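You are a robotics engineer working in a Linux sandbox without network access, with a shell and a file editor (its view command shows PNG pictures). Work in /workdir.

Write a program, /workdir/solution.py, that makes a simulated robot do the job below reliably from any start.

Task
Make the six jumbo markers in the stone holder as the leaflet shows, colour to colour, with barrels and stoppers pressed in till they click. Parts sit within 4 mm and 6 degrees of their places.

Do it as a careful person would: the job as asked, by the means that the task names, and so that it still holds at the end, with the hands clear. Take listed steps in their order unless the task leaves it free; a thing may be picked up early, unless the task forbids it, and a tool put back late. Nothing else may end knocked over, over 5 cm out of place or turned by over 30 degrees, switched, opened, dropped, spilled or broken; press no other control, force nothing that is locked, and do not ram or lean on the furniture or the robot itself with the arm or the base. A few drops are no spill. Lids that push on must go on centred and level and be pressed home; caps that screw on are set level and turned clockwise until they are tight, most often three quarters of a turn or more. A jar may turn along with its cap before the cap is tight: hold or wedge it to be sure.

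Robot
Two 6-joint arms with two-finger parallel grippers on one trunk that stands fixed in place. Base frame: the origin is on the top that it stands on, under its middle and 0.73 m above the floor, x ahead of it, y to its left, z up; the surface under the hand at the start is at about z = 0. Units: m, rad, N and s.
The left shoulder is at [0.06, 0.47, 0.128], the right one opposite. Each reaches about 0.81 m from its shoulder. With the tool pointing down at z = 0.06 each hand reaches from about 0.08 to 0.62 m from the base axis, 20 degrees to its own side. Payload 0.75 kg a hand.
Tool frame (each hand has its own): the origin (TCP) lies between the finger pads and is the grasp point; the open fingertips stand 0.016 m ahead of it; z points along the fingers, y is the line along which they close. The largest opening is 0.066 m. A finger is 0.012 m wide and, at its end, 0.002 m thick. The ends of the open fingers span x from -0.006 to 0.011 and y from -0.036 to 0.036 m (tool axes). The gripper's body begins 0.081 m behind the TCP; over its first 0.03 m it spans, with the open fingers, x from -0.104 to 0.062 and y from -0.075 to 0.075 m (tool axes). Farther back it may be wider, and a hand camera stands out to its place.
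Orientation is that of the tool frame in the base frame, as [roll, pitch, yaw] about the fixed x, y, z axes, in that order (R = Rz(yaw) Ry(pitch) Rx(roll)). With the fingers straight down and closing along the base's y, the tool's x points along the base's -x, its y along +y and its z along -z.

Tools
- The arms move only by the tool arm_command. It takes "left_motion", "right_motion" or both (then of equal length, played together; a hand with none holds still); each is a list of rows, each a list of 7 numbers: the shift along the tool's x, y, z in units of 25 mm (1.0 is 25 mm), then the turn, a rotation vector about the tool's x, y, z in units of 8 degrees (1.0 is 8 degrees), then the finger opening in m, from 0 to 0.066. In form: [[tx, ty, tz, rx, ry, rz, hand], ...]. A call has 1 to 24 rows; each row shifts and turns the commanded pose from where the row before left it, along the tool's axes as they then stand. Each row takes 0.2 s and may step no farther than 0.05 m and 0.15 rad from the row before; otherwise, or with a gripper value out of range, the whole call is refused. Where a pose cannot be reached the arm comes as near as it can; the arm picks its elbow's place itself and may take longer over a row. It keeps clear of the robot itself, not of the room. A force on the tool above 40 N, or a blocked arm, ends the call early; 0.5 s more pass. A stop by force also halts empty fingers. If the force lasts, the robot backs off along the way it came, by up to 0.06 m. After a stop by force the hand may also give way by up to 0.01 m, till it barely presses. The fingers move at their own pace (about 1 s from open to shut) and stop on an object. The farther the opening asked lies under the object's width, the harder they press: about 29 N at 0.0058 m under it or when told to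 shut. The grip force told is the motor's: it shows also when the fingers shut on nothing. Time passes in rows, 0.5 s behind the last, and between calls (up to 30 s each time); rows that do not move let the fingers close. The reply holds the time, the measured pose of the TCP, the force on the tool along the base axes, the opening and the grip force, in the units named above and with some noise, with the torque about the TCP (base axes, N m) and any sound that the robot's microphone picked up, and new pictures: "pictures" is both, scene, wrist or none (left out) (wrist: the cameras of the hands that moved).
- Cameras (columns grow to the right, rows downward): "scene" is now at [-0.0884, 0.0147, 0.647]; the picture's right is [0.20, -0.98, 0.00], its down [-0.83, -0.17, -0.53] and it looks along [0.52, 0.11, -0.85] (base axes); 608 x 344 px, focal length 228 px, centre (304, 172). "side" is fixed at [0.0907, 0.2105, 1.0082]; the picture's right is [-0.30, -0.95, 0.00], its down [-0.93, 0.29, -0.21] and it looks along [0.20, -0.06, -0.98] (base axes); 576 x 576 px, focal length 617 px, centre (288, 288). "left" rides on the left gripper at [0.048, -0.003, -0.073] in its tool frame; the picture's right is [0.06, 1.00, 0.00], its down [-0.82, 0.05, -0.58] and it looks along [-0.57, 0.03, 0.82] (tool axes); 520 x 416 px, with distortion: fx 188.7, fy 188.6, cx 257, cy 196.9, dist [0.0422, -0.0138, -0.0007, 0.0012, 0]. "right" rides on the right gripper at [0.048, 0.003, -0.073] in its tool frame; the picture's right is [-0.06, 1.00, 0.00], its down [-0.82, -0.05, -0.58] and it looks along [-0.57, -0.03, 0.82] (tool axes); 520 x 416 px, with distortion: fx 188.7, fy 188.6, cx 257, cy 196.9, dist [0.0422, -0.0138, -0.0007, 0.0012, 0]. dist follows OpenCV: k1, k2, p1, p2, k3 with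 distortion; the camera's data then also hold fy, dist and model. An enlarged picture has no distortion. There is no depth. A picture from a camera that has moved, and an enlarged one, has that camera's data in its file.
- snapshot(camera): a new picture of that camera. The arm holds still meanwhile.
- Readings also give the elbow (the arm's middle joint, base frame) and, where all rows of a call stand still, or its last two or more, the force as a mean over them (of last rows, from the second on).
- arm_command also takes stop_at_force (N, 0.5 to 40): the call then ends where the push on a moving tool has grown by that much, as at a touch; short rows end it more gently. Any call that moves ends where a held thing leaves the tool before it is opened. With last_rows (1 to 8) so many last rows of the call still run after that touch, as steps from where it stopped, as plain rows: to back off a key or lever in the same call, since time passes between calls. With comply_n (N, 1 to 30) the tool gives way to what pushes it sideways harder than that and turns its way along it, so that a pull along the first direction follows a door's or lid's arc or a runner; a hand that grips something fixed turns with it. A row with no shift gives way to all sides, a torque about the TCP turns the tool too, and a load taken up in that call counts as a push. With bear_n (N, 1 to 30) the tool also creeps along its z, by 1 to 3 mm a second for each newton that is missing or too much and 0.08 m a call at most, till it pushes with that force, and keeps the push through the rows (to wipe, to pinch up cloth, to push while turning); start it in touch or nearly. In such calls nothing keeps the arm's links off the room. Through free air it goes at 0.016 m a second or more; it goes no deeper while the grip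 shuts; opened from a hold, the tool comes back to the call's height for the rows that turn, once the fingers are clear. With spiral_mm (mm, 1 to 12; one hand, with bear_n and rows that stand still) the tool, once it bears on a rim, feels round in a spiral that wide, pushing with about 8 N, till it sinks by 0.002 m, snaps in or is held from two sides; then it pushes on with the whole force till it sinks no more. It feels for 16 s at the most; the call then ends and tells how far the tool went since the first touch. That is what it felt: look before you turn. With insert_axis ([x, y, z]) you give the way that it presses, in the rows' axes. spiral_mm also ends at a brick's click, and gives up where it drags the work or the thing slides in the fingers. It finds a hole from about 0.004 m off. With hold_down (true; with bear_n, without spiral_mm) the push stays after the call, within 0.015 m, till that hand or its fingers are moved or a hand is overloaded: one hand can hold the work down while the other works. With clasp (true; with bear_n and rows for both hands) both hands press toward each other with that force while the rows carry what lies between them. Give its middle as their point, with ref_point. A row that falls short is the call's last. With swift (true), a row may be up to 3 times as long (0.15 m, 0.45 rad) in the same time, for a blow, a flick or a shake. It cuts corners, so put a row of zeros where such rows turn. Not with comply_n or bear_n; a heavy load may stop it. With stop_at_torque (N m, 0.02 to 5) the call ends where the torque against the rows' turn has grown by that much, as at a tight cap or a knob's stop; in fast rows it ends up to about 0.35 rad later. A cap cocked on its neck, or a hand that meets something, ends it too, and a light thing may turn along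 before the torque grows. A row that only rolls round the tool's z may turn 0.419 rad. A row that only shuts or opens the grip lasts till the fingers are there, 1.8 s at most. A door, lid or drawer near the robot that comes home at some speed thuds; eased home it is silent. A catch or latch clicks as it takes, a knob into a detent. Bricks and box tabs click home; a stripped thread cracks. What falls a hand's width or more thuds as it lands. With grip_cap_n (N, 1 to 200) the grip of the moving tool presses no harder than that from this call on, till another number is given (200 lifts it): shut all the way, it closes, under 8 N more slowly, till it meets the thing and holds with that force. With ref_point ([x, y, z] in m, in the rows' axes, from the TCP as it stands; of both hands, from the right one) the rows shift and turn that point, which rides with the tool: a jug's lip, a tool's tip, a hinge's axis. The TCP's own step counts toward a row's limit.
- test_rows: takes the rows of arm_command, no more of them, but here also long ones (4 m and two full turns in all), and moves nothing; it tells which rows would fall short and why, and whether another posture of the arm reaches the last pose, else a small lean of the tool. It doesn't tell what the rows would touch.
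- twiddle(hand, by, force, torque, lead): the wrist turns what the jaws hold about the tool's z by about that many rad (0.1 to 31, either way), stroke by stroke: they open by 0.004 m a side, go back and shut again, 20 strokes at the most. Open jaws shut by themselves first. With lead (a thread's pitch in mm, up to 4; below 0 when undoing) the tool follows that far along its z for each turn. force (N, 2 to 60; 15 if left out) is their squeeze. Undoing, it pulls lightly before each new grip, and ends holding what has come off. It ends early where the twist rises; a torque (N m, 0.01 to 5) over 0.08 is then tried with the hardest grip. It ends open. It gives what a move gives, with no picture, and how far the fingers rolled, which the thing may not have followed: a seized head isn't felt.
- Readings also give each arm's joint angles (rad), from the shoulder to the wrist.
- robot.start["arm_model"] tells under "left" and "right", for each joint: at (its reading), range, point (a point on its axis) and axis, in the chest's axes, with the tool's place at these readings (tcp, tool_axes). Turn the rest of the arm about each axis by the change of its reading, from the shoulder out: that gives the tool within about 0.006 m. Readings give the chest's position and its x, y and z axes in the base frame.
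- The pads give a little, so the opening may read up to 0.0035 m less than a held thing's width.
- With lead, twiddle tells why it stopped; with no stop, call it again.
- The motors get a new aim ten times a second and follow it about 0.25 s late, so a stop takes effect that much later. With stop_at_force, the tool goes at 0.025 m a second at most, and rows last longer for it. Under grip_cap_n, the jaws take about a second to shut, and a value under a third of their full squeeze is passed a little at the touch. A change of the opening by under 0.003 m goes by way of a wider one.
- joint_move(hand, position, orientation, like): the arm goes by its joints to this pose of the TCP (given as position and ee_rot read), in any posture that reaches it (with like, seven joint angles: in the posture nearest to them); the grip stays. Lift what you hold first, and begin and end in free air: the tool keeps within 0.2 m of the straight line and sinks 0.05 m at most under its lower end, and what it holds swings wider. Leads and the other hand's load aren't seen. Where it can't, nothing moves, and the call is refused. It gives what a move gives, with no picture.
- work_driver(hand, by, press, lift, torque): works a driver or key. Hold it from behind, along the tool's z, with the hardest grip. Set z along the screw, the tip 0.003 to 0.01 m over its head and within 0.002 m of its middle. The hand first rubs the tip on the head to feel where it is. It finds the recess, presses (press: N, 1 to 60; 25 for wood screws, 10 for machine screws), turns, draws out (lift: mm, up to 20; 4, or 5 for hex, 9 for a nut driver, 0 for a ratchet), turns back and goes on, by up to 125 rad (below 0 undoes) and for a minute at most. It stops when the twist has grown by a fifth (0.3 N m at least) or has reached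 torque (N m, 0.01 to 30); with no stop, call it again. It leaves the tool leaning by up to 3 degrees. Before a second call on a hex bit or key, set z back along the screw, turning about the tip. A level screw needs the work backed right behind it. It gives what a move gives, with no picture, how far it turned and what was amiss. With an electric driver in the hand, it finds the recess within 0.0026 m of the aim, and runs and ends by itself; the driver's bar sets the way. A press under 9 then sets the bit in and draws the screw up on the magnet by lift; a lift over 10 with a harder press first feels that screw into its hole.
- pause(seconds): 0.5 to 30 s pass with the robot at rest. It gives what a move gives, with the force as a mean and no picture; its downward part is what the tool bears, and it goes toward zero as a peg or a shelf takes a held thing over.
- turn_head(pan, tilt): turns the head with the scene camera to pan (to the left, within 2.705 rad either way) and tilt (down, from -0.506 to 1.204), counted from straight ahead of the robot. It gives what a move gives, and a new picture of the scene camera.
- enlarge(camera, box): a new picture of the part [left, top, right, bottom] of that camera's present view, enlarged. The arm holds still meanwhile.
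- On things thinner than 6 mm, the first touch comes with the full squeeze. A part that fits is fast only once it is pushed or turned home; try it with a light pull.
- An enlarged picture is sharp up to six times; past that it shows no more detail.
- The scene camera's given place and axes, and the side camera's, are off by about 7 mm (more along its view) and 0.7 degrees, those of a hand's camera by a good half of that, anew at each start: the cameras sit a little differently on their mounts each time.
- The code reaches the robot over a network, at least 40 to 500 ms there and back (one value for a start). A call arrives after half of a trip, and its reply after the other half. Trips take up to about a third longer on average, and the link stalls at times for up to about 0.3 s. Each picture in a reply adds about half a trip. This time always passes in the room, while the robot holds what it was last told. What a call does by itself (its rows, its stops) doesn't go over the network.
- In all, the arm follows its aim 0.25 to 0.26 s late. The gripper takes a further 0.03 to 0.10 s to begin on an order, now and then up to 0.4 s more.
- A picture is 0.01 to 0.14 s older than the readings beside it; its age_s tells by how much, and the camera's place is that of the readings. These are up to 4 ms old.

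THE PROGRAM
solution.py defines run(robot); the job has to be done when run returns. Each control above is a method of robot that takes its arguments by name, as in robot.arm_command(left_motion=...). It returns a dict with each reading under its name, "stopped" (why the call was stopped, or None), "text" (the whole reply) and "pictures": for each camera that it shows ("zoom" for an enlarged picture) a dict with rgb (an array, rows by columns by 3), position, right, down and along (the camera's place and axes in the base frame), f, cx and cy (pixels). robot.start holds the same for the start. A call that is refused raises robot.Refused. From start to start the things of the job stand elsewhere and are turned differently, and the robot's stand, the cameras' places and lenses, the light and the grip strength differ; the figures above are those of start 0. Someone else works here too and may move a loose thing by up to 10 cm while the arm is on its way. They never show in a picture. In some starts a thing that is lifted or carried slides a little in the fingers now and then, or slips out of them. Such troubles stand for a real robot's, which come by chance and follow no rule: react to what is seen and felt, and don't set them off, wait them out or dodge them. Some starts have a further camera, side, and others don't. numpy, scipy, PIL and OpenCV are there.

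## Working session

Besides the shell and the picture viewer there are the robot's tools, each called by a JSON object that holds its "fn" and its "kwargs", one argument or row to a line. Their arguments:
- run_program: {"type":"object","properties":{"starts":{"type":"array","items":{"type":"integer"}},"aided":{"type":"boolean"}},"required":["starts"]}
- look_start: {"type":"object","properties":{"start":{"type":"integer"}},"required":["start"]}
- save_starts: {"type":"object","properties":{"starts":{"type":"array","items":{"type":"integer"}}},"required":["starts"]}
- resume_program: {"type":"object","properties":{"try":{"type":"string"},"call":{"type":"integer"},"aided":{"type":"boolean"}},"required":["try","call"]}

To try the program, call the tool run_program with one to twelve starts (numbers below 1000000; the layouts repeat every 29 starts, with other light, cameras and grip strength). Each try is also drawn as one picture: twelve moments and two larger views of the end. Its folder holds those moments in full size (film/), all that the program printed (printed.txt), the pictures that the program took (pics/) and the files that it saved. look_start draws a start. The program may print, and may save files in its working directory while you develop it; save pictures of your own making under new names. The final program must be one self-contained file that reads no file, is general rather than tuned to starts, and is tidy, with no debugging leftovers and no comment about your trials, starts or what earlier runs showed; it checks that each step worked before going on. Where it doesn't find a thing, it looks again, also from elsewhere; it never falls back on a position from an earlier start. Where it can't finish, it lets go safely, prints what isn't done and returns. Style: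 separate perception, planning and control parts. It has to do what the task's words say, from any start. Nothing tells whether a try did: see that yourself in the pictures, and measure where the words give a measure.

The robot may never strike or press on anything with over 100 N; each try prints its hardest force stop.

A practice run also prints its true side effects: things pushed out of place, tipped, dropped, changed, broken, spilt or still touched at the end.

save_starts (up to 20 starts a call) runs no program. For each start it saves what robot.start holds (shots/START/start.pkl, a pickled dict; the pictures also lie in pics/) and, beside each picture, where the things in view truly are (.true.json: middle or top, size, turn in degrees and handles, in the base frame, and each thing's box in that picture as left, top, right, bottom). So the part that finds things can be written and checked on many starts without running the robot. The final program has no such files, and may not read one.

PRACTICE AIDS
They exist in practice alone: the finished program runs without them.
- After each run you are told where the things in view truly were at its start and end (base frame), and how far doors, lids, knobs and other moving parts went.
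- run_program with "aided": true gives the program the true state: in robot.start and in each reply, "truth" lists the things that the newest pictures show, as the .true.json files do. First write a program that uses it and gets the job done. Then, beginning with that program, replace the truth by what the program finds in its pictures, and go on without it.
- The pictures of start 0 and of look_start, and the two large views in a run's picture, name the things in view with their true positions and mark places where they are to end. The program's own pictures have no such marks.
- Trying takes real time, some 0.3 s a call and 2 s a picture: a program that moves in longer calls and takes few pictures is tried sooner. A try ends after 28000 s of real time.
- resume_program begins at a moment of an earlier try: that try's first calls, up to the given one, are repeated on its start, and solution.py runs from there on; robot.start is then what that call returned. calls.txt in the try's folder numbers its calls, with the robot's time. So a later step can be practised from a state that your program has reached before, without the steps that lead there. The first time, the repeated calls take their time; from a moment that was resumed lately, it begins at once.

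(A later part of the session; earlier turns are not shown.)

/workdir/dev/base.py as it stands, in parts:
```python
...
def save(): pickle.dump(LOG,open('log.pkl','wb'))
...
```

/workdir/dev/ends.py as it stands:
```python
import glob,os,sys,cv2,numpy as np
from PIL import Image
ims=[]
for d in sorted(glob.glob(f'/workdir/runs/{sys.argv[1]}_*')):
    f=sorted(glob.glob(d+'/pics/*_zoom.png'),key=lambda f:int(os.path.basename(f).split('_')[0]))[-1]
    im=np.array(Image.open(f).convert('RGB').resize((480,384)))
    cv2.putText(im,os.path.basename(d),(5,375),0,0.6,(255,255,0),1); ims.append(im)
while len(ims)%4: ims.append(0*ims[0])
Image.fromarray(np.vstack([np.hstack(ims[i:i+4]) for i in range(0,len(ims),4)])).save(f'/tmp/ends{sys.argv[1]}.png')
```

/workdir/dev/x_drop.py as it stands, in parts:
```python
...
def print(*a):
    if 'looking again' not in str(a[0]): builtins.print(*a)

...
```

View /tmp/bs4023.png

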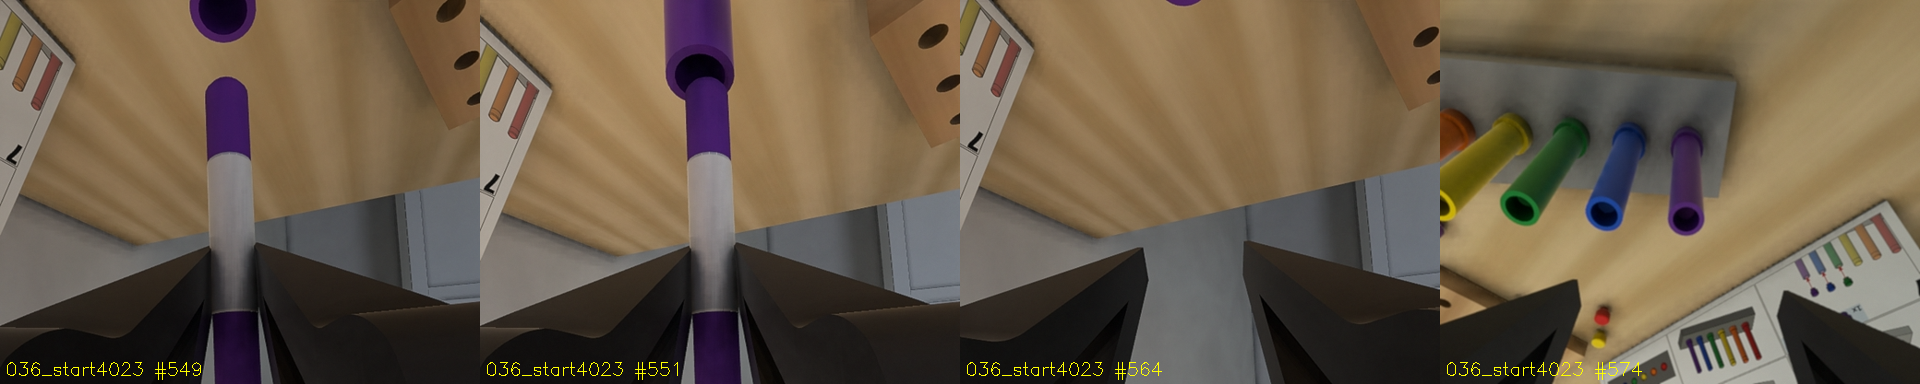

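View /tmp/bs.png

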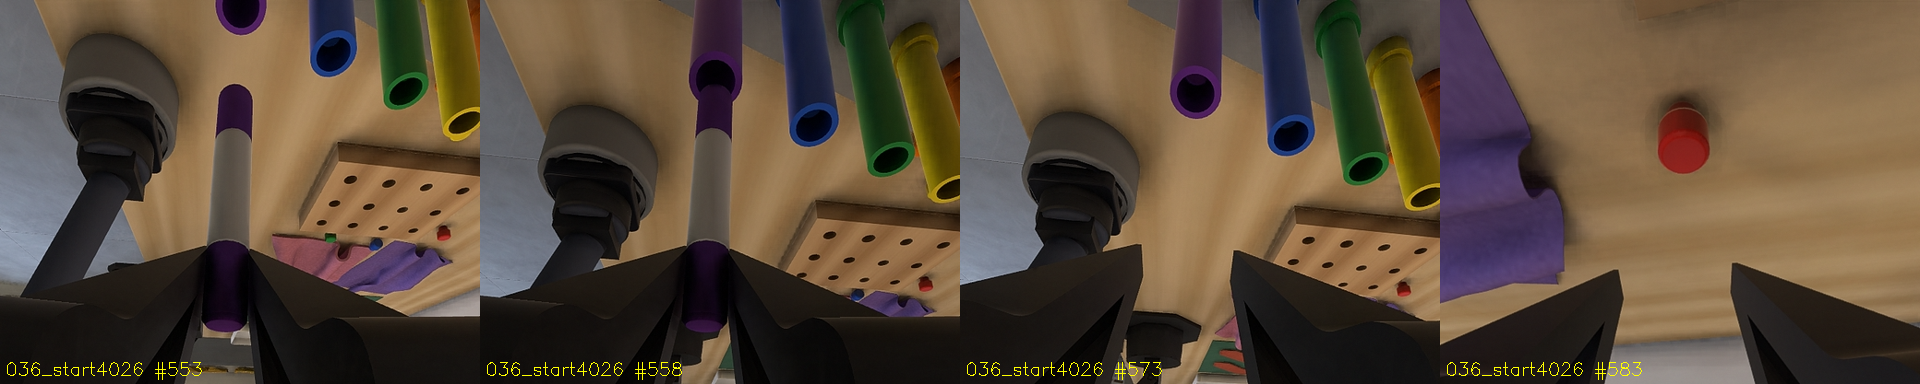

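```bash
cd /workdir && grep -n "does not show in its place" -B45 -A25 solution.py | sed -n 1,160p; sed -n 545,600p runs/036_start4023/calls.txt
```

```text
1929-            steered = shape.tip + (pinch - shape.tip) * np.clip(depth / 0.015, 0.0, 1.0)
1930-            sideways = (start(steered - depth * UP) - pose(steered)) * LEVEL
1931-            step, pressing = 0.003 if shape is STOPPER or depth < 0.002 else 0.005, arm.push > 2.5
1932-            lead = lead if pressing else arm.lead()
1933-            arm.nudge((0.9 if pressing else 0.5) * sideways - step * start.axis,
1934-                      0.8 * pressing * rotvec_of(facing @ arm.grip.R.T), PINCH)
1935-        arm.relax(lead)  # a part that sits on the rim may still slip in here
1936-        return arm.clicked or max(depth, sunk()) > seat.depth - 0.004
1937-
1938-    def click_in(self, start, seat):
1939-        """Like insert, but press on for a click, and again if there is none or it comes undone as the hand relaxes."""
1940-        for _ in range(3):
1941-            if not self.insert(start, seat, to_click=True):
1942-                return False
1943-            if self.arm.clicked:
1944-                break
1945-        return True
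1946-
1947-    def release(self, lift):
1948-        """Open the fingers and rise."""
1949-        shape, self.held = self.held.shape, None
1950-        self.arm.set_opening(working_opening(shape))
1951-        self.arm.shift(lift * UP)
1952-
1953-    def settle_in(self, seat):
1954-        """Let go of the held part in its seat, rise and see that it is there."""
1955-        part, shape, host = self.held, self.held.shape, seat.host
1956-        self.check_hold()
1957-        if host and shape is CORE:
1958-            part.lose(seat.pose.p)  # it drops out of sight
1959-        elif host:
1960-            part.put(host.pose.shifted((FITTED_TOP[shape] - FITTED_TOP[host.shape]) * host.pose.axis),
1961-                     seat.block, seat.hole)
1962-        elif seat.block:
1963-            part.stand_in(seat.block, seat.hole, RACKED_TOP[shape])
1964-        else:
1965-            part.put(seat.pose)
1966-        self.release(clearing_lift(shape, seat.pose, self.in_hand) + 0.03)
1967-        if not host:
1968-            return
1969-        look = self.look(seat.block, but=part)
1970-        topmost = host if shape is CORE else part
1971-        pose = look.measure(topmost, SEEN)
1972-        if not pose or (shape is CORE and not look.shows_bore(host)):
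1973-            part.lose(seat.pose.p)
1974:            raise Trouble(f"the {part.name} does not show in its place")
1975-        topmost.put(pose, seat.block, seat.hole)
1976-        part.fitted = not shape.clicks
1977-
1978-    def lay_down(self):
1979-        """Set the held part on the table by feel alone."""
1980-        part = self.held
1981-        spot = min(self.planner.free_spots(part), key=lambda spot: norm(spot - self.arm.linkage.shoulder),
1982-                   default=self.arm.grip.p * LEVEL)
1983-        self.go_near(self.planner.pointing_at(self.side, spot + (part.shape.length + 0.02) * UP, 0.0))
1984-        self.arm.touch_down(self.arm.grip.p[2] + 0.01, 0.005, 3.0)
1985-        part.fall(spot)
1986-        self.release(0.06)
1987-
1988-
1989-# ======================================================================================
1990-# Control: the whole job
1991-# ======================================================================================
1992-
1993-STEPS_PER_PART = 24
1994-SEARCHES_PER_PART = 2
1995-
1996-
1997-class Job:
1998-    """Makes the markers part by part, and looks at the whole table anew after anything untoward."""
1999-
545 715.6 s arm_command
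546 716.0 s enlarge
547 718.2 s arm_command
548 719.3 s arm_command
549 719.6 s enlarge
550 721.1 s arm_command
551 721.6 s enlarge
552 723.1 s arm_command
553 724.3 s arm_command
554 725.4 s arm_command
555 726.6 s arm_command
556 727.8 s arm_command
557 728.9 s arm_command
558 730.0 s arm_command
559 731.4 s arm_command
560 732.5 s arm_command
561 733.7 s arm_command
562 735.0 s arm_command
563 736.4 s arm_command
564 736.7 s enlarge
565 738.2 s arm_command
566 743.3 s arm_command
567 744.8 s turn_head
568 745.5 s enlarge
569 746.1 s enlarge
570 746.7 s enlarge
571 747.4 s enlarge
572 754.4 s arm_command
573 755.7 s arm_command
574 756.2 s enlarge
575 758.0 s arm_command
576 761.4 s arm_command
577 762.8 s turn_head
578 763.5 s enlarge
579 764.1 s enlarge
580 764.7 s enlarge
581 765.4 s enlarge
582 773.0 s arm_command
583 775.1 s arm_command
584 775.5 s enlarge
585 777.2 s arm_command
586 778.3 s arm_command
587 778.8 s enlarge
588 780.2 s arm_command
589 781.5 s arm_command
590 782.6 s arm_command
591 783.7 s arm_command
592 784.1 s enlarge
593 785.6 s arm_command
594 786.8 s arm_command
595 787.9 s arm_command
596 789.2 s arm_command
597 791.5 s arm_command
598 793.7 s arm_command
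599 794.1 s enlarge
600 796.4 s arm_command
```

{"fn": "run_program", "kwargs": {
  "starts": [4031,4032,4033,4034,4035,5101,5202,5303,5404,5505,5606,5707]
}}

```text
start 4031: the program ran to its end; ended at 1198 s after 985 calls; force stops 0; side effects: none; picture: runs/037_start4031/film.png
truly, at the start (base frame, m): stone marker holder middle [0.286, 0.15, 0.02], turned -90.0 degrees; red ink core middle [0.362, -0.176, 0.047], turned -90.0 degrees; orange ink core middle [0.41, -0.176, 0.047], turned -90.0 degrees; yellow ink core middle [0.362, -0.08, 0.047], turned -90.0 degrees; green ink core middle [0.41, -0.128, 0.047], turned -90.0 degrees; blue ink core middle [0.362, -0.128, 0.047], turned -90.0 degrees; purple ink core middle [0.41, -0.08, 0.047], turned -90.0 degrees; red marker barrel middle [0.353, 0.429, 0.071], turned -70.0 degrees; red end stopper middle [0.277, -0.04, 0.011], turned -147.0 degrees; orange marker barrel middle [0.292, 0.458, 0.071], turned -70.0 degrees; orange end stopper middle [0.178, 0.013, 0.011], turned -59.0 degrees; yellow marker barrel middle [0.369, 0.383, 0.071], turned -70.0 degrees; yellow end stopper middle [0.218, 0.039, 0.011], turned -107.0 degrees; green marker barrel middle [0.324, 0.367, 0.071], turned -70.0 degrees; green end stopper middle [0.358, 0.07, 0.011], turned -52.0 degrees; blue marker barrel middle [0.337, 0.474, 0.071], turned -70.0 degrees
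truly, at the end (base frame, m): stone marker holder middle [0.286, 0.15, 0.02], turned -90.0 degrees; red ink core middle [0.287, 0.254, 0.087], turned -43.0 degrees; orange ink core middle [0.285, 0.213, 0.087], turned -49.0 degrees; yellow ink core middle [0.285, 0.171, 0.087], turned -73.0 degrees; green ink core middle [0.286, 0.128, 0.087], turned -113.0 degrees; blue ink core middle [0.286, 0.086, 0.087], turned -98.0 degrees; purple ink core middle [0.287, 0.044, 0.087], turned -95.0 degrees; red marker barrel middle [0.286, 0.255, 0.075], turned -129.0 degrees; red end stopper middle [0.286, 0.255, 0.142], turned 41.0 degrees; orange marker barrel middle [0.286, 0.213, 0.075], turned -23.0 degrees; orange end stopper middle [0.286, 0.213, 0.142], turned -56.0 degrees; yellow marker barrel middle [0.286, 0.171, 0.075], turned -28.0 degrees; yellow end stopper middle [0.286, 0.171, 0.142], turned -157.0 degrees; green marker barrel middle [0.286, 0.129, 0.075], turned -85.0 degrees; green end stopper middle [0.286, 0.128, 0.142], turned 8.0 degrees; blue marker barrel middle [0.286, 0.087, 0.075], turned -139.0 degrees
All six markers are made.

start 4032: the program ran to its end; ended at 796 s after 840 calls; force stops 0; side effects: none; picture: runs/037_start4032/film.png
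truly, at the start (base frame, m): stone marker holder middle [0.313, 0.058, 0.02], turned -84.0 degrees; red ink core middle [0.347, -0.253, 0.047], turned -90.0 degrees; orange ink core middle [0.395, -0.253, 0.047], turned -90.0 degrees; yellow ink core middle [0.347, -0.157, 0.047], turned -90.0 degrees; green ink core middle [0.395, -0.205, 0.047], turned -90.0 degrees; blue ink core middle [0.347, -0.205, 0.047], turned -90.0 degrees; purple ink core middle [0.395, -0.157, 0.047], turned -90.0 degrees; red marker barrel middle [0.282, 0.298, 0.071], turned -93.0 degrees; red end stopper middle [0.211, -0.174, 0.011], turned 16.0 degrees; orange marker barrel middle [0.237, 0.349, 0.071], turned -93.0 degrees; orange end stopper middle [0.219, 0.095, 0.011], turned -173.0 degrees; yellow marker barrel middle [0.279, 0.25, 0.071], turned -93.0 degrees; yellow end stopper middle [0.402, -0.101, 0.011], turned -89.0 degrees; green marker barrel middle [0.231, 0.253, 0.071], turned -93.0 degrees; green end stopper middle [0.333, -0.299, 0.011], turned -158.0 degrees; blue marker barrel middle [0.285, 0.346, 0.071], turned -93.0 degrees
truly, at the end (base frame, m): stone marker holder middle [0.313, 0.058, 0.02], turned -84.0 degrees; red ink core middle [0.302, 0.162, 0.087], turned -125.0 degrees; orange ink core middle [0.307, 0.119, 0.087], turned -109.0 degrees; yellow ink core middle [0.31, 0.078, 0.087], turned -35.0 degrees; green ink core middle [0.316, 0.037, 0.087], turned -113.0 degrees; blue ink core middle [0.321, -0.005, 0.087], turned -51.0 degrees; purple ink core middle [0.326, -0.047, 0.087], turned -52.0 degrees; red marker barrel middle [0.302, 0.162, 0.075], turned -131.0 degrees; red end stopper middle [0.302, 0.162, 0.142], turned 93.0 degrees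; orange marker barrel middle [0.307, 0.12, 0.075], turned -117.0 degrees; orange end stopper middle [0.307, 0.12, 0.142], turned -176.0 degrees; yellow marker barrel middle [0.311, 0.079, 0.075], turned -130.0 degrees; yellow end stopper middle [0.311, 0.079, 0.142], turned -108.0 degrees; green marker barrel middle [0.316, 0.037, 0.075], turned -79.0 degrees; green end stopper middle [0.316, 0.037, 0.142], turned 179.0 degrees; blue marker barrel middle [0.32, -0.005, 0.075], turned -127.0 degrees
All six markers are made.

start 4033: the program ran to its end; ended at 1077 s after 850 calls; force stops 0; side effects: none; picture: runs/037_start4033/film.png
truly, at the start (base frame, m): stone marker holder middle [0.206, 0.063, 0.02], turned -77.0 degrees; red ink core middle [0.313, -0.298, 0.047], turned -91.0 degrees; orange ink core middle [0.361, -0.299, 0.047], turned -91.0 degrees; yellow ink core middle [0.314, -0.202, 0.047], turned -91.0 degrees; green ink core middle [0.362, -0.251, 0.047], turned -91.0 degrees; blue ink core middle [0.314, -0.25, 0.047], turned -91.0 degrees; purple ink core middle [0.362, -0.203, 0.047], turned -91.0 degrees; red marker barrel middle [0.248, 0.336, 0.071], turned -119.0 degrees; red end stopper middle [0.385, -0.044, 0.011], turned -111.0 degrees; orange marker barrel middle [0.229, 0.401, 0.071], turned -119.0 degrees; orange end stopper middle [0.331, -0.166, 0.011], turned -106.0 degrees; yellow marker barrel middle [0.225, 0.294, 0.071], turned -119.0 degrees; yellow end stopper middle [0.346, -0.022, 0.011], turned 18.0 degrees; green marker barrel middle [0.183, 0.317, 0.071], turned -119.0 degrees; green end stopper middle [0.478, -0.307, 0.011], turned 165.0 degrees; blue marker barrel middle [0.272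, 0.378, 0.071], turned -119.0 degrees
truly, at the end (base frame, m): stone marker holder middle [0.207, 0.063, 0.02], turned -77.0 degrees; red ink core middle [0.184, 0.166, 0.087], turned -89.0 degrees; orange ink core middle [0.192, 0.124, 0.087], turned -76.0 degrees; yellow ink core middle [0.203, 0.084, 0.087], turned -25.0 degrees; green ink core middle [0.211, 0.042, 0.087], turned -92.0 degrees; blue ink core middle [0.22, 0.003, 0.087], turned -46.0 degrees; purple ink core middle [0.23, -0.038, 0.087], turned -57.0 degrees; red marker barrel middle [0.183, 0.166, 0.075], turned -158.0 degrees; red end stopper middle [0.183, 0.166, 0.142], turned -126.0 degrees; orange marker barrel middle [0.192, 0.124, 0.075], turned -149.0 degrees; orange end stopper middle [0.192, 0.124, 0.142], turned 62.0 degrees; yellow marker barrel middle [0.202, 0.084, 0.075], turned -137.0 degrees; yellow end stopper middle [0.202, 0.083, 0.142], turned -4.0 degrees; green marker barrel middle [0.211, 0.043, 0.075], turned 171.0 degrees; green end stopper middle [0.212, 0.043, 0.142], turned -106.0 degrees; blue marker barrel middle [0.221, 0.002, 0.075], turned -149.0 degrees
All six markers are made.

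start 4034: the program ran to its end; ended at 995 s after 850 calls; force stops 0; side effects: none; picture: runs/037_start4034/film.png
truly, at the start (base frame, m): stone marker holder middle [0.23, 0.14, 0.02], turned 168.0 degrees; red ink core middle [0.27, -0.228, 0.047], turned -85.0 degrees; orange ink core middle [0.318, -0.224, 0.047], turned -85.0 degrees; yellow ink core middle [0.263, -0.132, 0.047], turned -85.0 degrees; green ink core middle [0.314, -0.176, 0.047], turned -85.0 degrees; blue ink core middle [0.266, -0.18, 0.047], turned -85.0 degrees; purple ink core middle [0.31, -0.128, 0.047], turned -85.0 degrees; red marker barrel middle [0.285, 0.355, 0.071], turned -56.0 degrees; red end stopper middle [0.342, -0.088, 0.011], turned -66.0 degrees; orange marker barrel middle [0.219, 0.368, 0.071], turned -56.0 degrees; orange end stopper middle [0.442, -0.192, 0.011], turned -147.0 degrees; yellow marker barrel middle [0.312, 0.315, 0.071], turned -56.0 degrees; yellow end stopper middle [0.368, 0.005, 0.011], turned 110.0 degrees; green marker barrel middle [0.272, 0.288, 0.071], turned -56.0 degrees; green end stopper middle [0.216, -0.03, 0.011], turned 18.0 degrees; blue marker barrel middle [0.259, 0.395, 0.071], turned -56.0 degrees
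truly, at the end (base frame, m): stone marker holder middle [0.23, 0.14, 0.02], turned 168.0 degrees; red ink core middle [0.334, 0.118, 0.087], turned -121.0 degrees; orange ink core middle [0.292, 0.127, 0.087], turned -132.0 degrees; yellow ink core middle [0.251, 0.136, 0.087], turned -67.0 degrees; green ink core middle [0.21, 0.144, 0.087], turned -118.0 degrees; blue ink core middle [0.167, 0.152, 0.087], turned 28.0 degrees; purple ink core middle [0.128, 0.161, 0.087], turned -90.0 degrees; red marker barrel middle [0.333, 0.118, 0.075], turned -45.0 degrees; red end stopper middle [0.334, 0.118, 0.142], turned -40.0 degrees; orange marker barrel middle [0.292, 0.127, 0.075], turned -93.0 degrees; orange end stopper middle [0.292, 0.127, 0.142], turned -66.0 degrees; yellow marker barrel middle [0.251, 0.135, 0.075], turned -54.0 degrees; yellow end stopper middle [0.251, 0.135, 0.142], turned 84.0 degrees; green marker barrel middle [0.21, 0.144, 0.075], turned -69.0 degrees; green end stopper middle [0.21, 0.143, 0.142], turned -2.0 degrees; blue marker barrel middle [0.168, 0.152, 0.075], turned -93.0 degrees
All six markers are made.

start 4035: the program ran to its end; ended at 971 s after 853 calls; force stops 0; side effects: none; picture: runs/037_start4035/film.png
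truly, at the start (base frame, m): stone marker holder middle [0.206, 0.028, 0.02], turned -28.0 degrees; red ink core middle [0.36, -0.309, 0.047], turned -90.0 degrees; orange ink core middle [0.408, -0.31, 0.047], turned -90.0 degrees; yellow ink core middle [0.36, -0.213, 0.047], turned -90.0 degrees; green ink core middle [0.408, -0.262, 0.047], turned -90.0 degrees; blue ink core middle [0.36, -0.261, 0.047], turned -90.0 degrees; purple ink core middle [0.408, -0.214, 0.047], turned -90.0 degrees; red marker barrel middle [0.37, 0.239, 0.071], turned -121.0 degrees; orange marker barrel middle [0.353, 0.305, 0.071], turned -121.0 degrees; orange end stopper middle [0.375, -0.125, 0.011], turned -41.0 degrees; yellow marker barrel middle [0.346, 0.198, 0.071], turned -121.0 degrees; yellow end stopper middle [0.475, -0.247, 0.011], turned 48.0 degrees; green marker barrel middle [0.305, 0.222, 0.071], turned -121.0 degrees; green end stopper middle [0.389, -0.045, 0.011], turned -1.0 degrees; blue marker barrel middle [0.395, 0.28, 0.071], turned -121.0 degrees; blue end stopper middle [0.259, -0.16, 0.011], turned 100.0 degrees
truly, at the end (base frame, m): stone marker holder middle [0.206, 0.028, 0.02], turned -28.0 degrees; red ink core middle [0.113, 0.078, 0.087], turned 34.0 degrees; orange ink core middle [0.149, 0.057, 0.087], turned -50.0 degrees; yellow ink core middle [0.187, 0.038, 0.087], turned -49.0 degrees; green ink core middle [0.224, 0.019, 0.087], turned -74.0 degrees; blue ink core middle [0.262, -0.002, 0.087], turned -87.0 degrees; purple ink core middle [0.299, -0.021, 0.087], turned -94.0 degrees; red marker barrel middle [0.113, 0.078, 0.075], turned -171.0 degrees; red end stopper middle [0.113, 0.079, 0.142], turned 60.0 degrees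; orange marker barrel middle [0.15, 0.058, 0.075], turned -115.0 degrees; orange end stopper middle [0.15, 0.058, 0.142], turned -42.0 degrees; yellow marker barrel middle [0.187, 0.038, 0.075], turned 134.0 degrees; yellow end stopper middle [0.187, 0.038, 0.142], turned 127.0 degrees; green marker barrel middle [0.225, 0.018, 0.075], turned 120.0 degrees; green end stopper middle [0.225, 0.019, 0.142], turned 13.0 degrees; blue marker barrel middle [0.262, -0.001, 0.075], turned -159.0 degrees
All six markers are made.

start 5101: the program ran to its end; ended at 1107 s after 945 calls; force stops 0; side effects: none; picture: runs/037_start5101/film.png
truly, at the start (base frame, m): stone marker holder middle [0.173, 0.182, 0.02], turned 148.0 degrees; red ink core middle [0.348, -0.122, 0.047], turned -84.0 degrees; orange ink core middle [0.396, -0.117, 0.047], turned -84.0 degrees; yellow ink core middle [0.338, -0.027, 0.047], turned -84.0 degrees; green ink core middle [0.391, -0.07, 0.047], turned -84.0 degrees; blue ink core middle [0.343, -0.074, 0.047], turned -84.0 degrees; purple ink core middle [0.386, -0.022, 0.047], turned -84.0 degrees; red marker barrel middle [0.406, 0.329, 0.071], turned -84.0 degrees; red end stopper middle [0.414, 0.045, 0.011], turned -43.0 degrees; orange marker barrel middle [0.354, 0.373, 0.071], turned -84.0 degrees; orange end stopper middle [0.367, 0.121, 0.011], turned 104.0 degrees; yellow marker barrel middle [0.411, 0.282, 0.071], turned -84.0 degrees; yellow end stopper middle [0.46, -0.163, 0.011], turned -51.0 degrees; green marker barrel middle [0.363, 0.277, 0.071], turned -84.0 degrees; green end stopper middle [0.18, 0.046, 0.011], turned 77.0 degrees; blue marker barrel middle [0.402, 0.377, 0.071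], turned -84.0 degrees
truly, at the end (base frame, m): stone marker holder middle [0.173, 0.182, 0.02], turned 148.0 degrees; red ink core middle [0.262, 0.127, 0.087], turned -107.0 degrees; orange ink core middle [0.227, 0.149, 0.087], turned -92.0 degrees; yellow ink core middle [0.19, 0.17, 0.087], turned -96.0 degrees; green ink core middle [0.155, 0.193, 0.087], turned -86.0 degrees; blue ink core middle [0.118, 0.214, 0.087], turned -103.0 degrees; purple ink core middle [0.082, 0.236, 0.087], turned -138.0 degrees; red marker barrel middle [0.262, 0.126, 0.075], turned -142.0 degrees; red end stopper middle [0.262, 0.126, 0.142], turned -40.0 degrees; orange marker barrel middle [0.226, 0.148, 0.075], turned -123.0 degrees; orange end stopper middle [0.226, 0.148, 0.142], turned 128.0 degrees; yellow marker barrel middle [0.191, 0.171, 0.075], turned -130.0 degrees; yellow end stopper middle [0.192, 0.171, 0.142], turned -73.0 degrees; green marker barrel middle [0.155, 0.192, 0.075], turned -91.0 degrees; green end stopper middle [0.155, 0.192, 0.142], turned 101.0 degrees; blue marker barrel middle [0.119, 0.214, 0.075], turned -140.0 degrees
All six markers are made.

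start 5202: the program ran to its end; ended at 996 s after 846 calls; force stops 0; side effects: none; picture: runs/037_start5202/film.png
truly, at the start (base frame, m): stone marker holder middle [0.239, 0.028, 0.02], turned -159.0 degrees; red ink core middle [0.347, -0.203, 0.047], turned -90.0 degrees; orange ink core middle [0.395, -0.203, 0.047], turned -90.0 degrees; yellow ink core middle [0.347, -0.107, 0.047], turned -90.0 degrees; green ink core middle [0.395, -0.155, 0.047], turned -90.0 degrees; blue ink core middle [0.347, -0.155, 0.047], turned -90.0 degrees; purple ink core middle [0.395, -0.107, 0.047], turned -90.0 degrees; red marker barrel middle [0.286, 0.346, 0.071], turned -105.0 degrees; red end stopper middle [0.395, -0.243, 0.011], turned 113.0 degrees; orange marker barrel middle [0.252, 0.404, 0.071], turned -105.0 degrees; orange end stopper middle [0.194, 0.139, 0.011], turned -165.0 degrees; yellow marker barrel middle [0.274, 0.299, 0.071], turned -105.0 degrees; yellow end stopper middle [0.416, -0.037, 0.011], turned -44.0 degrees; green marker barrel middle [0.228, 0.311, 0.071], turned -105.0 degrees; green end stopper middle [0.45, -0.174, 0.011], turned -41.0 degrees; blue marker barrel middle [0.298, 0.392, 0.071], turned -105.0 degrees
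truly, at the end (base frame, m): stone marker holder middle [0.239, 0.028, 0.02], turned -159.0 degrees; red ink core middle [0.339, 0.065, 0.087], turned -36.0 degrees; orange ink core middle [0.299, 0.05, 0.087], turned -100.0 degrees; yellow ink core middle [0.258, 0.037, 0.087], turned -59.0 degrees; green ink core middle [0.219, 0.021, 0.087], turned -97.0 degrees; blue ink core middle [0.181, 0.006, 0.087], turned -36.0 degrees; purple ink core middle [0.14, -0.008, 0.087], turned -45.0 degrees; red marker barrel middle [0.338, 0.065, 0.075], turned -164.0 degrees; red end stopper middle [0.338, 0.066, 0.142], turned 77.0 degrees; orange marker barrel middle [0.298, 0.05, 0.075], turned -113.0 degrees; orange end stopper middle [0.298, 0.05, 0.142], turned -123.0 degrees; yellow marker barrel middle [0.258, 0.036, 0.075], turned -113.0 degrees; yellow end stopper middle [0.258, 0.036, 0.142], turned -37.0 degrees; green marker barrel middle [0.219, 0.02, 0.075], turned -125.0 degrees; green end stopper middle [0.219, 0.02, 0.142], turned 28.0 degrees; blue marker barrel middle [0.18, 0.006, 0.075], turned -97.0 degrees
All six markers are made.

start 5303: the program ran to its end; ended at 1318 s after 1067 calls; force stops 0; side effects: none; picture: runs/037_start5303/film.png
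truly, at the start (base frame, m): stone marker holder middle [0.295, 0.176, 0.02], turned -73.0 degrees; red ink core middle [0.333, -0.201, 0.047], turned -89.0 degrees; orange ink core middle [0.381, -0.2, 0.047], turned -89.0 degrees; yellow ink core middle [0.331, -0.105, 0.047], turned -89.0 degrees; green ink core middle [0.38, -0.152, 0.047], turned -89.0 degrees; blue ink core middle [0.332, -0.153, 0.047], turned -89.0 degrees; purple ink core middle [0.379, -0.104, 0.047], turned -89.0 degrees; red marker barrel middle [0.322, 0.409, 0.071], turned -98.0 degrees; red end stopper middle [0.449, -0.085, 0.011], turned 120.0 degrees; orange marker barrel middle [0.281, 0.463, 0.071], turned -98.0 degrees; orange end stopper middle [0.318, 0.005, 0.011], turned -90.0 degrees; yellow marker barrel middle [0.316, 0.362, 0.071], turned -98.0 degrees; yellow end stopper middle [0.205, -0.046, 0.011], turned -113.0 degrees; green marker barrel middle [0.268, 0.368, 0.071], turned -98.0 degrees; green end stopper middle [0.449, -0.212, 0.009], turned -98.0 degrees; blue marker barrel middle [0.329, 0.457, 0.071], turned -98.0 degrees
truly, at the end (base frame, m): stone marker holder middle [0.295, 0.176, 0.02], turned -73.0 degrees; orange ink core middle [0.278, 0.235, 0.087], turned -42.0 degrees; yellow ink core middle [0.29, 0.196, 0.087], turned -79.0 degrees; green ink core middle [0.302, 0.155, 0.087], turned 171.0 degrees; blue ink core middle [0.312, 0.116, 0.087], turned -108.0 degrees; purple ink core middle [0.326, 0.075, 0.087], turned -78.0 degrees; red marker barrel middle [0.265, 0.276, 0.075], turned -128.0 degrees; red end stopper middle [0.265, 0.276, 0.142], turned 140.0 degrees; orange marker barrel middle [0.277, 0.236, 0.075], turned -137.0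 degrees; orange end stopper middle [0.277, 0.236, 0.142], turned 176.0 degrees; yellow marker barrel middle [0.289, 0.196, 0.075], turned -28.0 degrees; yellow end stopper middle [0.289, 0.196, 0.142], turned -96.0 degrees; green marker barrel middle [0.301, 0.156, 0.075], turned -27.0 degrees; green end stopper middle [0.302, 0.155, 0.142], turned -99.0 degrees; blue marker barrel middle [0.313, 0.115, 0.075], turned -28.0 degrees; blue end stopper middle [0.312, 0.115, 0.142], turned -93.0 degrees
All six markers are made.

start 5404: the program ran to its end; ended at 878 s after 854 calls; force stops 0; side effects: none; picture: runs/037_start5404/film.png
truly, at the start (base frame, m): stone marker holder middle [0.167, 0.11, 0.02], turned 108.0 degrees; red ink core middle [0.314, -0.205, 0.047], turned -84.0 degrees; orange ink core middle [0.361, -0.199, 0.047], turned -84.0 degrees; yellow ink core middle [0.303, -0.109, 0.047], turned -84.0 degrees; green ink core middle [0.356, -0.152, 0.047], turned -84.0 degrees; blue ink core middle [0.308, -0.157, 0.047], turned -84.0 degrees; purple ink core middle [0.351, -0.104, 0.047], turned -84.0 degrees; red marker barrel middle [0.357, 0.276, 0.071], turned -77.0 degrees; red end stopper middle [0.361, -0.29, 0.01], turned 5.0 degrees; orange marker barrel middle [0.299, 0.312, 0.071], turned -77.0 degrees; orange end stopper middle [0.28, 0.145, 0.011], turned -143.0 degrees; yellow marker barrel middle [0.367, 0.229, 0.071], turned -77.0 degrees; yellow end stopper middle [0.279, 0.107, 0.011], turned -17.0 degrees; green marker barrel middle [0.32, 0.218, 0.071], turned -77.0 degrees; green end stopper middle [0.466, -0.176, 0.011], turned 101.0 degrees; blue marker barrel middle [0.346, 0.323, 0.071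], turned -77.0 degrees
truly, at the end (base frame, m): stone marker holder middle [0.167, 0.11, 0.02], turned 108.0 degrees; red ink core middle [0.199, 0.011, 0.087], turned -72.0 degrees; orange ink core middle [0.187, 0.05, 0.087], turned -18.0 degrees; yellow ink core middle [0.175, 0.089, 0.087], turned -71.0 degrees; green ink core middle [0.161, 0.13, 0.087], turned -98.0 degrees; blue ink core middle [0.149, 0.169, 0.087], turned -82.0 degrees; purple ink core middle [0.135, 0.209, 0.087], turned -81.0 degrees; red marker barrel middle [0.2, 0.011, 0.075], turned -77.0 degrees; red end stopper middle [0.2, 0.011, 0.142], turned -32.0 degrees; orange marker barrel middle [0.187, 0.049, 0.075], turned -115.0 degrees; orange end stopper middle [0.187, 0.049, 0.142], turned -172.0 degrees; yellow marker barrel middle [0.174, 0.09, 0.075], turned -150.0 degrees; yellow end stopper middle [0.174, 0.09, 0.142], turned -23.0 degrees; green marker barrel middle [0.161, 0.13, 0.075], turned -90.0 degrees; green end stopper middle [0.161, 0.13, 0.142], turned 176.0 degrees; blue marker barrel middle [0.148, 0.17, 0.075], turned -127.0 degrees
All six markers are made.

start 5505: the program ran to its end; ended at 1267 s after 1024 calls; force stops 0; side effects: none; picture: runs/037_start5505/film.png
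truly, at the start (base frame, m): stone marker holder middle [0.195, 0.139, 0.02], turned 164.0 degrees; red ink core middle [0.347, -0.153, 0.047], turned -90.0 degrees; orange ink core middle [0.395, -0.153, 0.047], turned -90.0 degrees; yellow ink core middle [0.347, -0.057, 0.047], turned -90.0 degrees; green ink core middle [0.395, -0.105, 0.047], turned -90.0 degrees; blue ink core middle [0.347, -0.105, 0.047], turned -90.0 degrees; purple ink core middle [0.395, -0.057, 0.047], turned -90.0 degrees; red marker barrel middle [0.294, 0.387, 0.071], turned -81.0 degrees; red end stopper middle [0.462, -0.175, 0.011], turned 168.0 degrees; orange marker barrel middle [0.239, 0.427, 0.071], turned -82.0 degrees; orange end stopper middle [0.284, 0.059, 0.01], turned -11.0 degrees; yellow marker barrel middle [0.301, 0.34, 0.071], turned -81.0 degrees; yellow end stopper middle [0.329, 0.017, 0.011], turned -24.0 degrees; green marker barrel middle [0.253, 0.332, 0.071], turned -81.0 degrees; green end stopper middle [0.286, -0.211, 0.011], turned 92.0 degrees; blue marker barrel middle [0.286, 0.435, 0.071], turned -81.0 degrees
truly, at the end (base frame, m): stone marker holder middle [0.195, 0.139, 0.02], turned 164.0 degrees; red ink core middle [0.295, 0.109, 0.087], turned -107.0 degrees; orange ink core middle [0.256, 0.121, 0.087], turned -20.0 degrees; yellow ink core middle [0.214, 0.133, 0.087], turned -96.0 degrees; green ink core middle [0.175, 0.144, 0.087], turned -72.0 degrees; blue ink core middle [0.135, 0.155, 0.087], turned -106.0 degrees; purple ink core middle [0.093, 0.167, 0.087], turned -98.0 degrees; red marker barrel middle [0.296, 0.109, 0.075], turned -151.0 degrees; red end stopper middle [0.297, 0.109, 0.142], turned -119.0 degrees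; orange marker barrel middle [0.256, 0.122, 0.075], turned -129.0 degrees; orange end stopper middle [0.256, 0.122, 0.142], turned -93.0 degrees; yellow marker barrel middle [0.215, 0.133, 0.075], turned -138.0 degrees; yellow end stopper middle [0.215, 0.133, 0.142], turned -53.0 degrees; green marker barrel middle [0.175, 0.145, 0.075], turned -79.0 degrees; green end stopper middle [0.175, 0.146, 0.142], turned 28.0 degrees; blue marker barrel middle [0.135, 0.156, 0.075], turned -126.0 degrees
there is no way to take the orange stopper where it seems to be; looking again
All six markers are made.

start 5606: the program ran to its end; ended at 921 s after 898 calls; force stops 0; side effects: none; picture: runs/037_start5606/film.png
truly, at the start (base frame, m): stone marker holder middle [0.283, 0.05, 0.02], turned -90.0 degrees; red ink core middle [0.284, -0.25, 0.047], turned -87.0 degrees; orange ink core middle [0.332, -0.248, 0.047], turned -87.0 degrees; yellow ink core middle [0.278, -0.154, 0.047], turned -87.0 degrees; green ink core middle [0.329, -0.2, 0.047], turned -87.0 degrees; blue ink core middle [0.281, -0.202, 0.047], turned -87.0 degrees; purple ink core middle [0.326, -0.152, 0.047], turned -87.0 degrees; red marker barrel middle [0.196, 0.308, 0.071], turned -127.0 degrees; red end stopper middle [0.208, -0.022, 0.011], turned -105.0 degrees; orange marker barrel middle [0.187, 0.375, 0.071], turned -127.0 degrees; orange end stopper middle [0.256, -0.313, 0.011], turned -33.0 degrees; yellow marker barrel middle [0.167, 0.27, 0.071], turned -127.0 degrees; yellow end stopper middle [0.347, -0.063, 0.011], turned -105.0 degrees; green marker barrel middle [0.129, 0.299, 0.071], turned -127.0 degrees; green end stopper middle [0.406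, 0.03, 0.011], turned -20.0 degrees; blue marker barrel middle [0.225, 0.346, 0.071], turned -127.0 degrees
truly, at the end (base frame, m): stone marker holder middle [0.283, 0.05, 0.02], turned -90.0 degrees; red ink core middle [0.284, 0.154, 0.087], turned -118.0 degrees; orange ink core middle [0.283, 0.112, 0.087], turned -109.0 degrees; yellow ink core middle [0.283, 0.07, 0.087], turned -25.0 degrees; green ink core middle [0.283, 0.029, 0.087], turned -119.0 degrees; blue ink core middle [0.284, -0.014, 0.087], turned -59.0 degrees; purple ink core middle [0.285, -0.054, 0.087], turned -61.0 degrees; red marker barrel middle [0.283, 0.155, 0.075], turned -145.0 degrees; red end stopper middle [0.284, 0.155, 0.142], turned -116.0 degrees; orange marker barrel middle [0.283, 0.113, 0.075], turned 5.0 degrees; orange end stopper middle [0.283, 0.113, 0.142], turned -80.0 degrees; yellow marker barrel middle [0.283, 0.071, 0.075], turned -140.0 degrees; yellow end stopper middle [0.283, 0.071, 0.142], turned 172.0 degrees; green marker barrel middle [0.283, 0.028, 0.075], turned -90.0 degrees; green end stopper middle [0.283, 0.028, 0.142], turned -55.0 degrees; blue marker barrel middle [0.283, -0.013, 0.075], turned -157.0 degrees
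All six markers are made.

start 5707: the program ran to its end; ended at 843 s after 842 calls; force stops 0; side effects: none; picture: runs/037_start5707/film.png
truly, at the start (base frame, m): stone marker holder middle [0.216, 0.083, 0.02], turned 5.0 degrees; red ink core middle [0.308, -0.269, 0.047], turned -111.0 degrees; orange ink core middle [0.353, -0.287, 0.047], turned -111.0 degrees; yellow ink core middle [0.343, -0.18, 0.047], turned -111.0 degrees; green ink core middle [0.37, -0.242, 0.047], turned -111.0 degrees; blue ink core middle [0.326, -0.225, 0.047], turned -111.0 degrees; purple ink core middle [0.388, -0.197, 0.047], turned -111.0 degrees; red marker barrel middle [0.22, 0.279, 0.071], turned -119.0 degrees; red end stopper middle [0.334, -0.046, 0.011], turned 89.0 degrees; orange marker barrel middle [0.201, 0.344, 0.071], turned -119.0 degrees; orange end stopper middle [0.165, -0.005, 0.011], turned -27.0 degrees; yellow marker barrel middle [0.197, 0.237, 0.071], turned -119.0 degrees; yellow end stopper middle [0.325, -0.001, 0.011], turned -90.0 degrees; green marker barrel middle [0.155, 0.26, 0.071], turned -119.0 degrees; green end stopper middle [0.155, -0.219, 0.011], turned -58.0 degrees; blue marker barrel middle [0.243, 0.321, 0.071], turned -119.0 degrees
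truly, at the end (base frame, m): stone marker holder middle [0.216, 0.083, 0.02], turned 5.0 degrees; red ink core middle [0.112, 0.075, 0.087], turned -65.0 degrees; orange ink core middle [0.154, 0.078, 0.087], turned -47.0 degrees; yellow ink core middle [0.195, 0.082, 0.087], turned -40.0 degrees; green ink core middle [0.238, 0.085, 0.087], turned -108.0 degrees; blue ink core middle [0.279, 0.088, 0.087], turned -49.0 degrees; purple ink core middle [0.32, 0.092, 0.087], turned -47.0 degrees; red marker barrel middle [0.111, 0.074, 0.075], turned -178.0 degrees; red end stopper middle [0.112, 0.074, 0.142], turned 73.0 degrees; orange marker barrel middle [0.154, 0.078, 0.075], turned 167.0 degrees; orange end stopper middle [0.154, 0.079, 0.142], turned -54.0 degrees; yellow marker barrel middle [0.195, 0.081, 0.075], turned 153.0 degrees; yellow end stopper middle [0.196, 0.081, 0.142], turned -27.0 degrees; green marker barrel middle [0.237, 0.085, 0.075], turned -151.0 degrees; green end stopper middle [0.237, 0.085, 0.142], turned 8.0 degrees; blue marker barrel middle [0.279, 0.088, 0.075], turned 154.0 degrees
All six markers are made.
```

```bash
cd /workdir && python3 dev/ends.py 037; ls runs/037_start5303 runs/037_start5303/film; ls runs/037_start5303/pics | wc -l; ls runs/037_start5303/pics | head; grep -n turn_head runs/037_start5303/calls.txt; cat runs/037_start5303/printed.txt
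```

```text
runs/037_start5303:
calls.txt
film
film.png
pics
printed.txt
solution.py

runs/037_start5303/film:
00_0s.png
01_45s.png
02_92s.png
03_144s.png
04_224s.png
05_349s.png
06_466s.png
07_609s.png
08_749s.png
09_894s.png
10_1106s.png
11_1318s.png
354
000_left.json
000_left.png
000_right.json
000_right.png
000_scene.json
000_scene.png
000_side.json
000_side.png
003_zoom.json
003_zoom.png
7:7 12.0 s turn_head
312:312 375.1 s turn_head
740:740 894.2 s turn_head
All six markers are made.
```

View /workdir/runs/037_start5303/film.png

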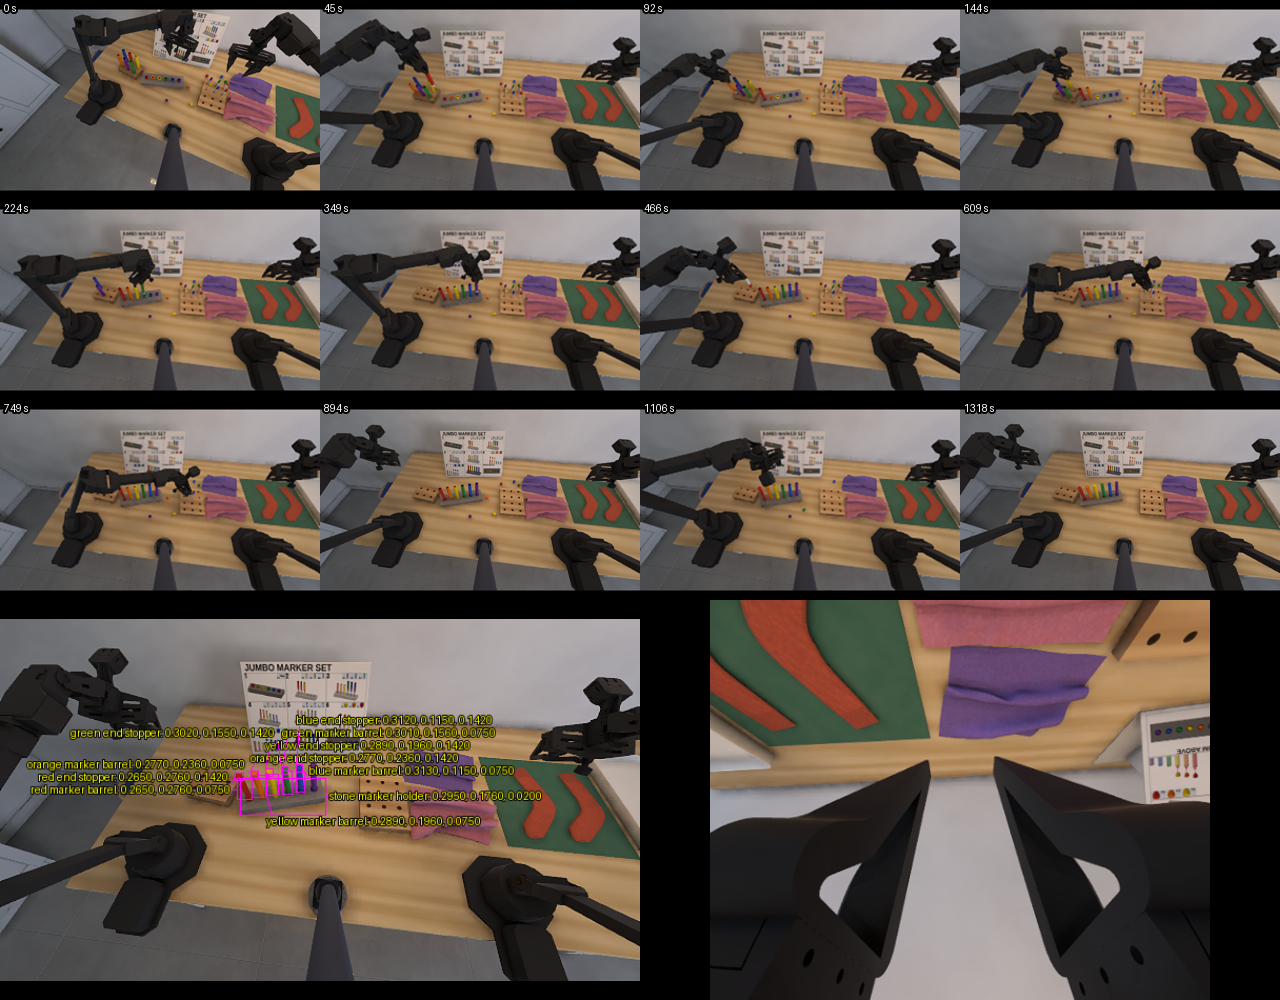

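```bash
cd /workdir && cat > /tmp/strip.py <<'E'
import glob,os,sys,cv2,numpy as np
from PIL import Image
run=sys.argv[1]; d='/workdir/runs/'+run
L=[l.split() for l in open(d+'/calls.txt')]
en=[(int(l[0]),float(l[1])) for l in L if l[-1]=='enlarge']
fs=sorted(glob.glob(d+'/pics/*_zoom.png'),key=lambda f:int(os.path.basename(f).split('_')[0]))[-len(en):]
ims=[]
for rng in sys.argv[2:]:
    a,b=map(float,rng.split('-'))
    for (c,t),f in zip(en,fs):
        if a<=t<=b:
            im=np.array(Image.open(f).convert('RGB').resize((480,384))); cv2.putText(im,f'#{c} {t}s',(5,375),0,0.6,(255,255,0),1); ims.append(im)
while len(ims)%4: ims.append(np.zeros_like(ims[0]))
Image.fromarray(np.vstack([np.hstack(ims[i:i+4]) for i in range(0,len(ims),4)])).save('/tmp/strip.png'); print(len(ims))
E
python3 /tmp/strip.py 037_start5303 455-495 915-975
```

```text
12
```

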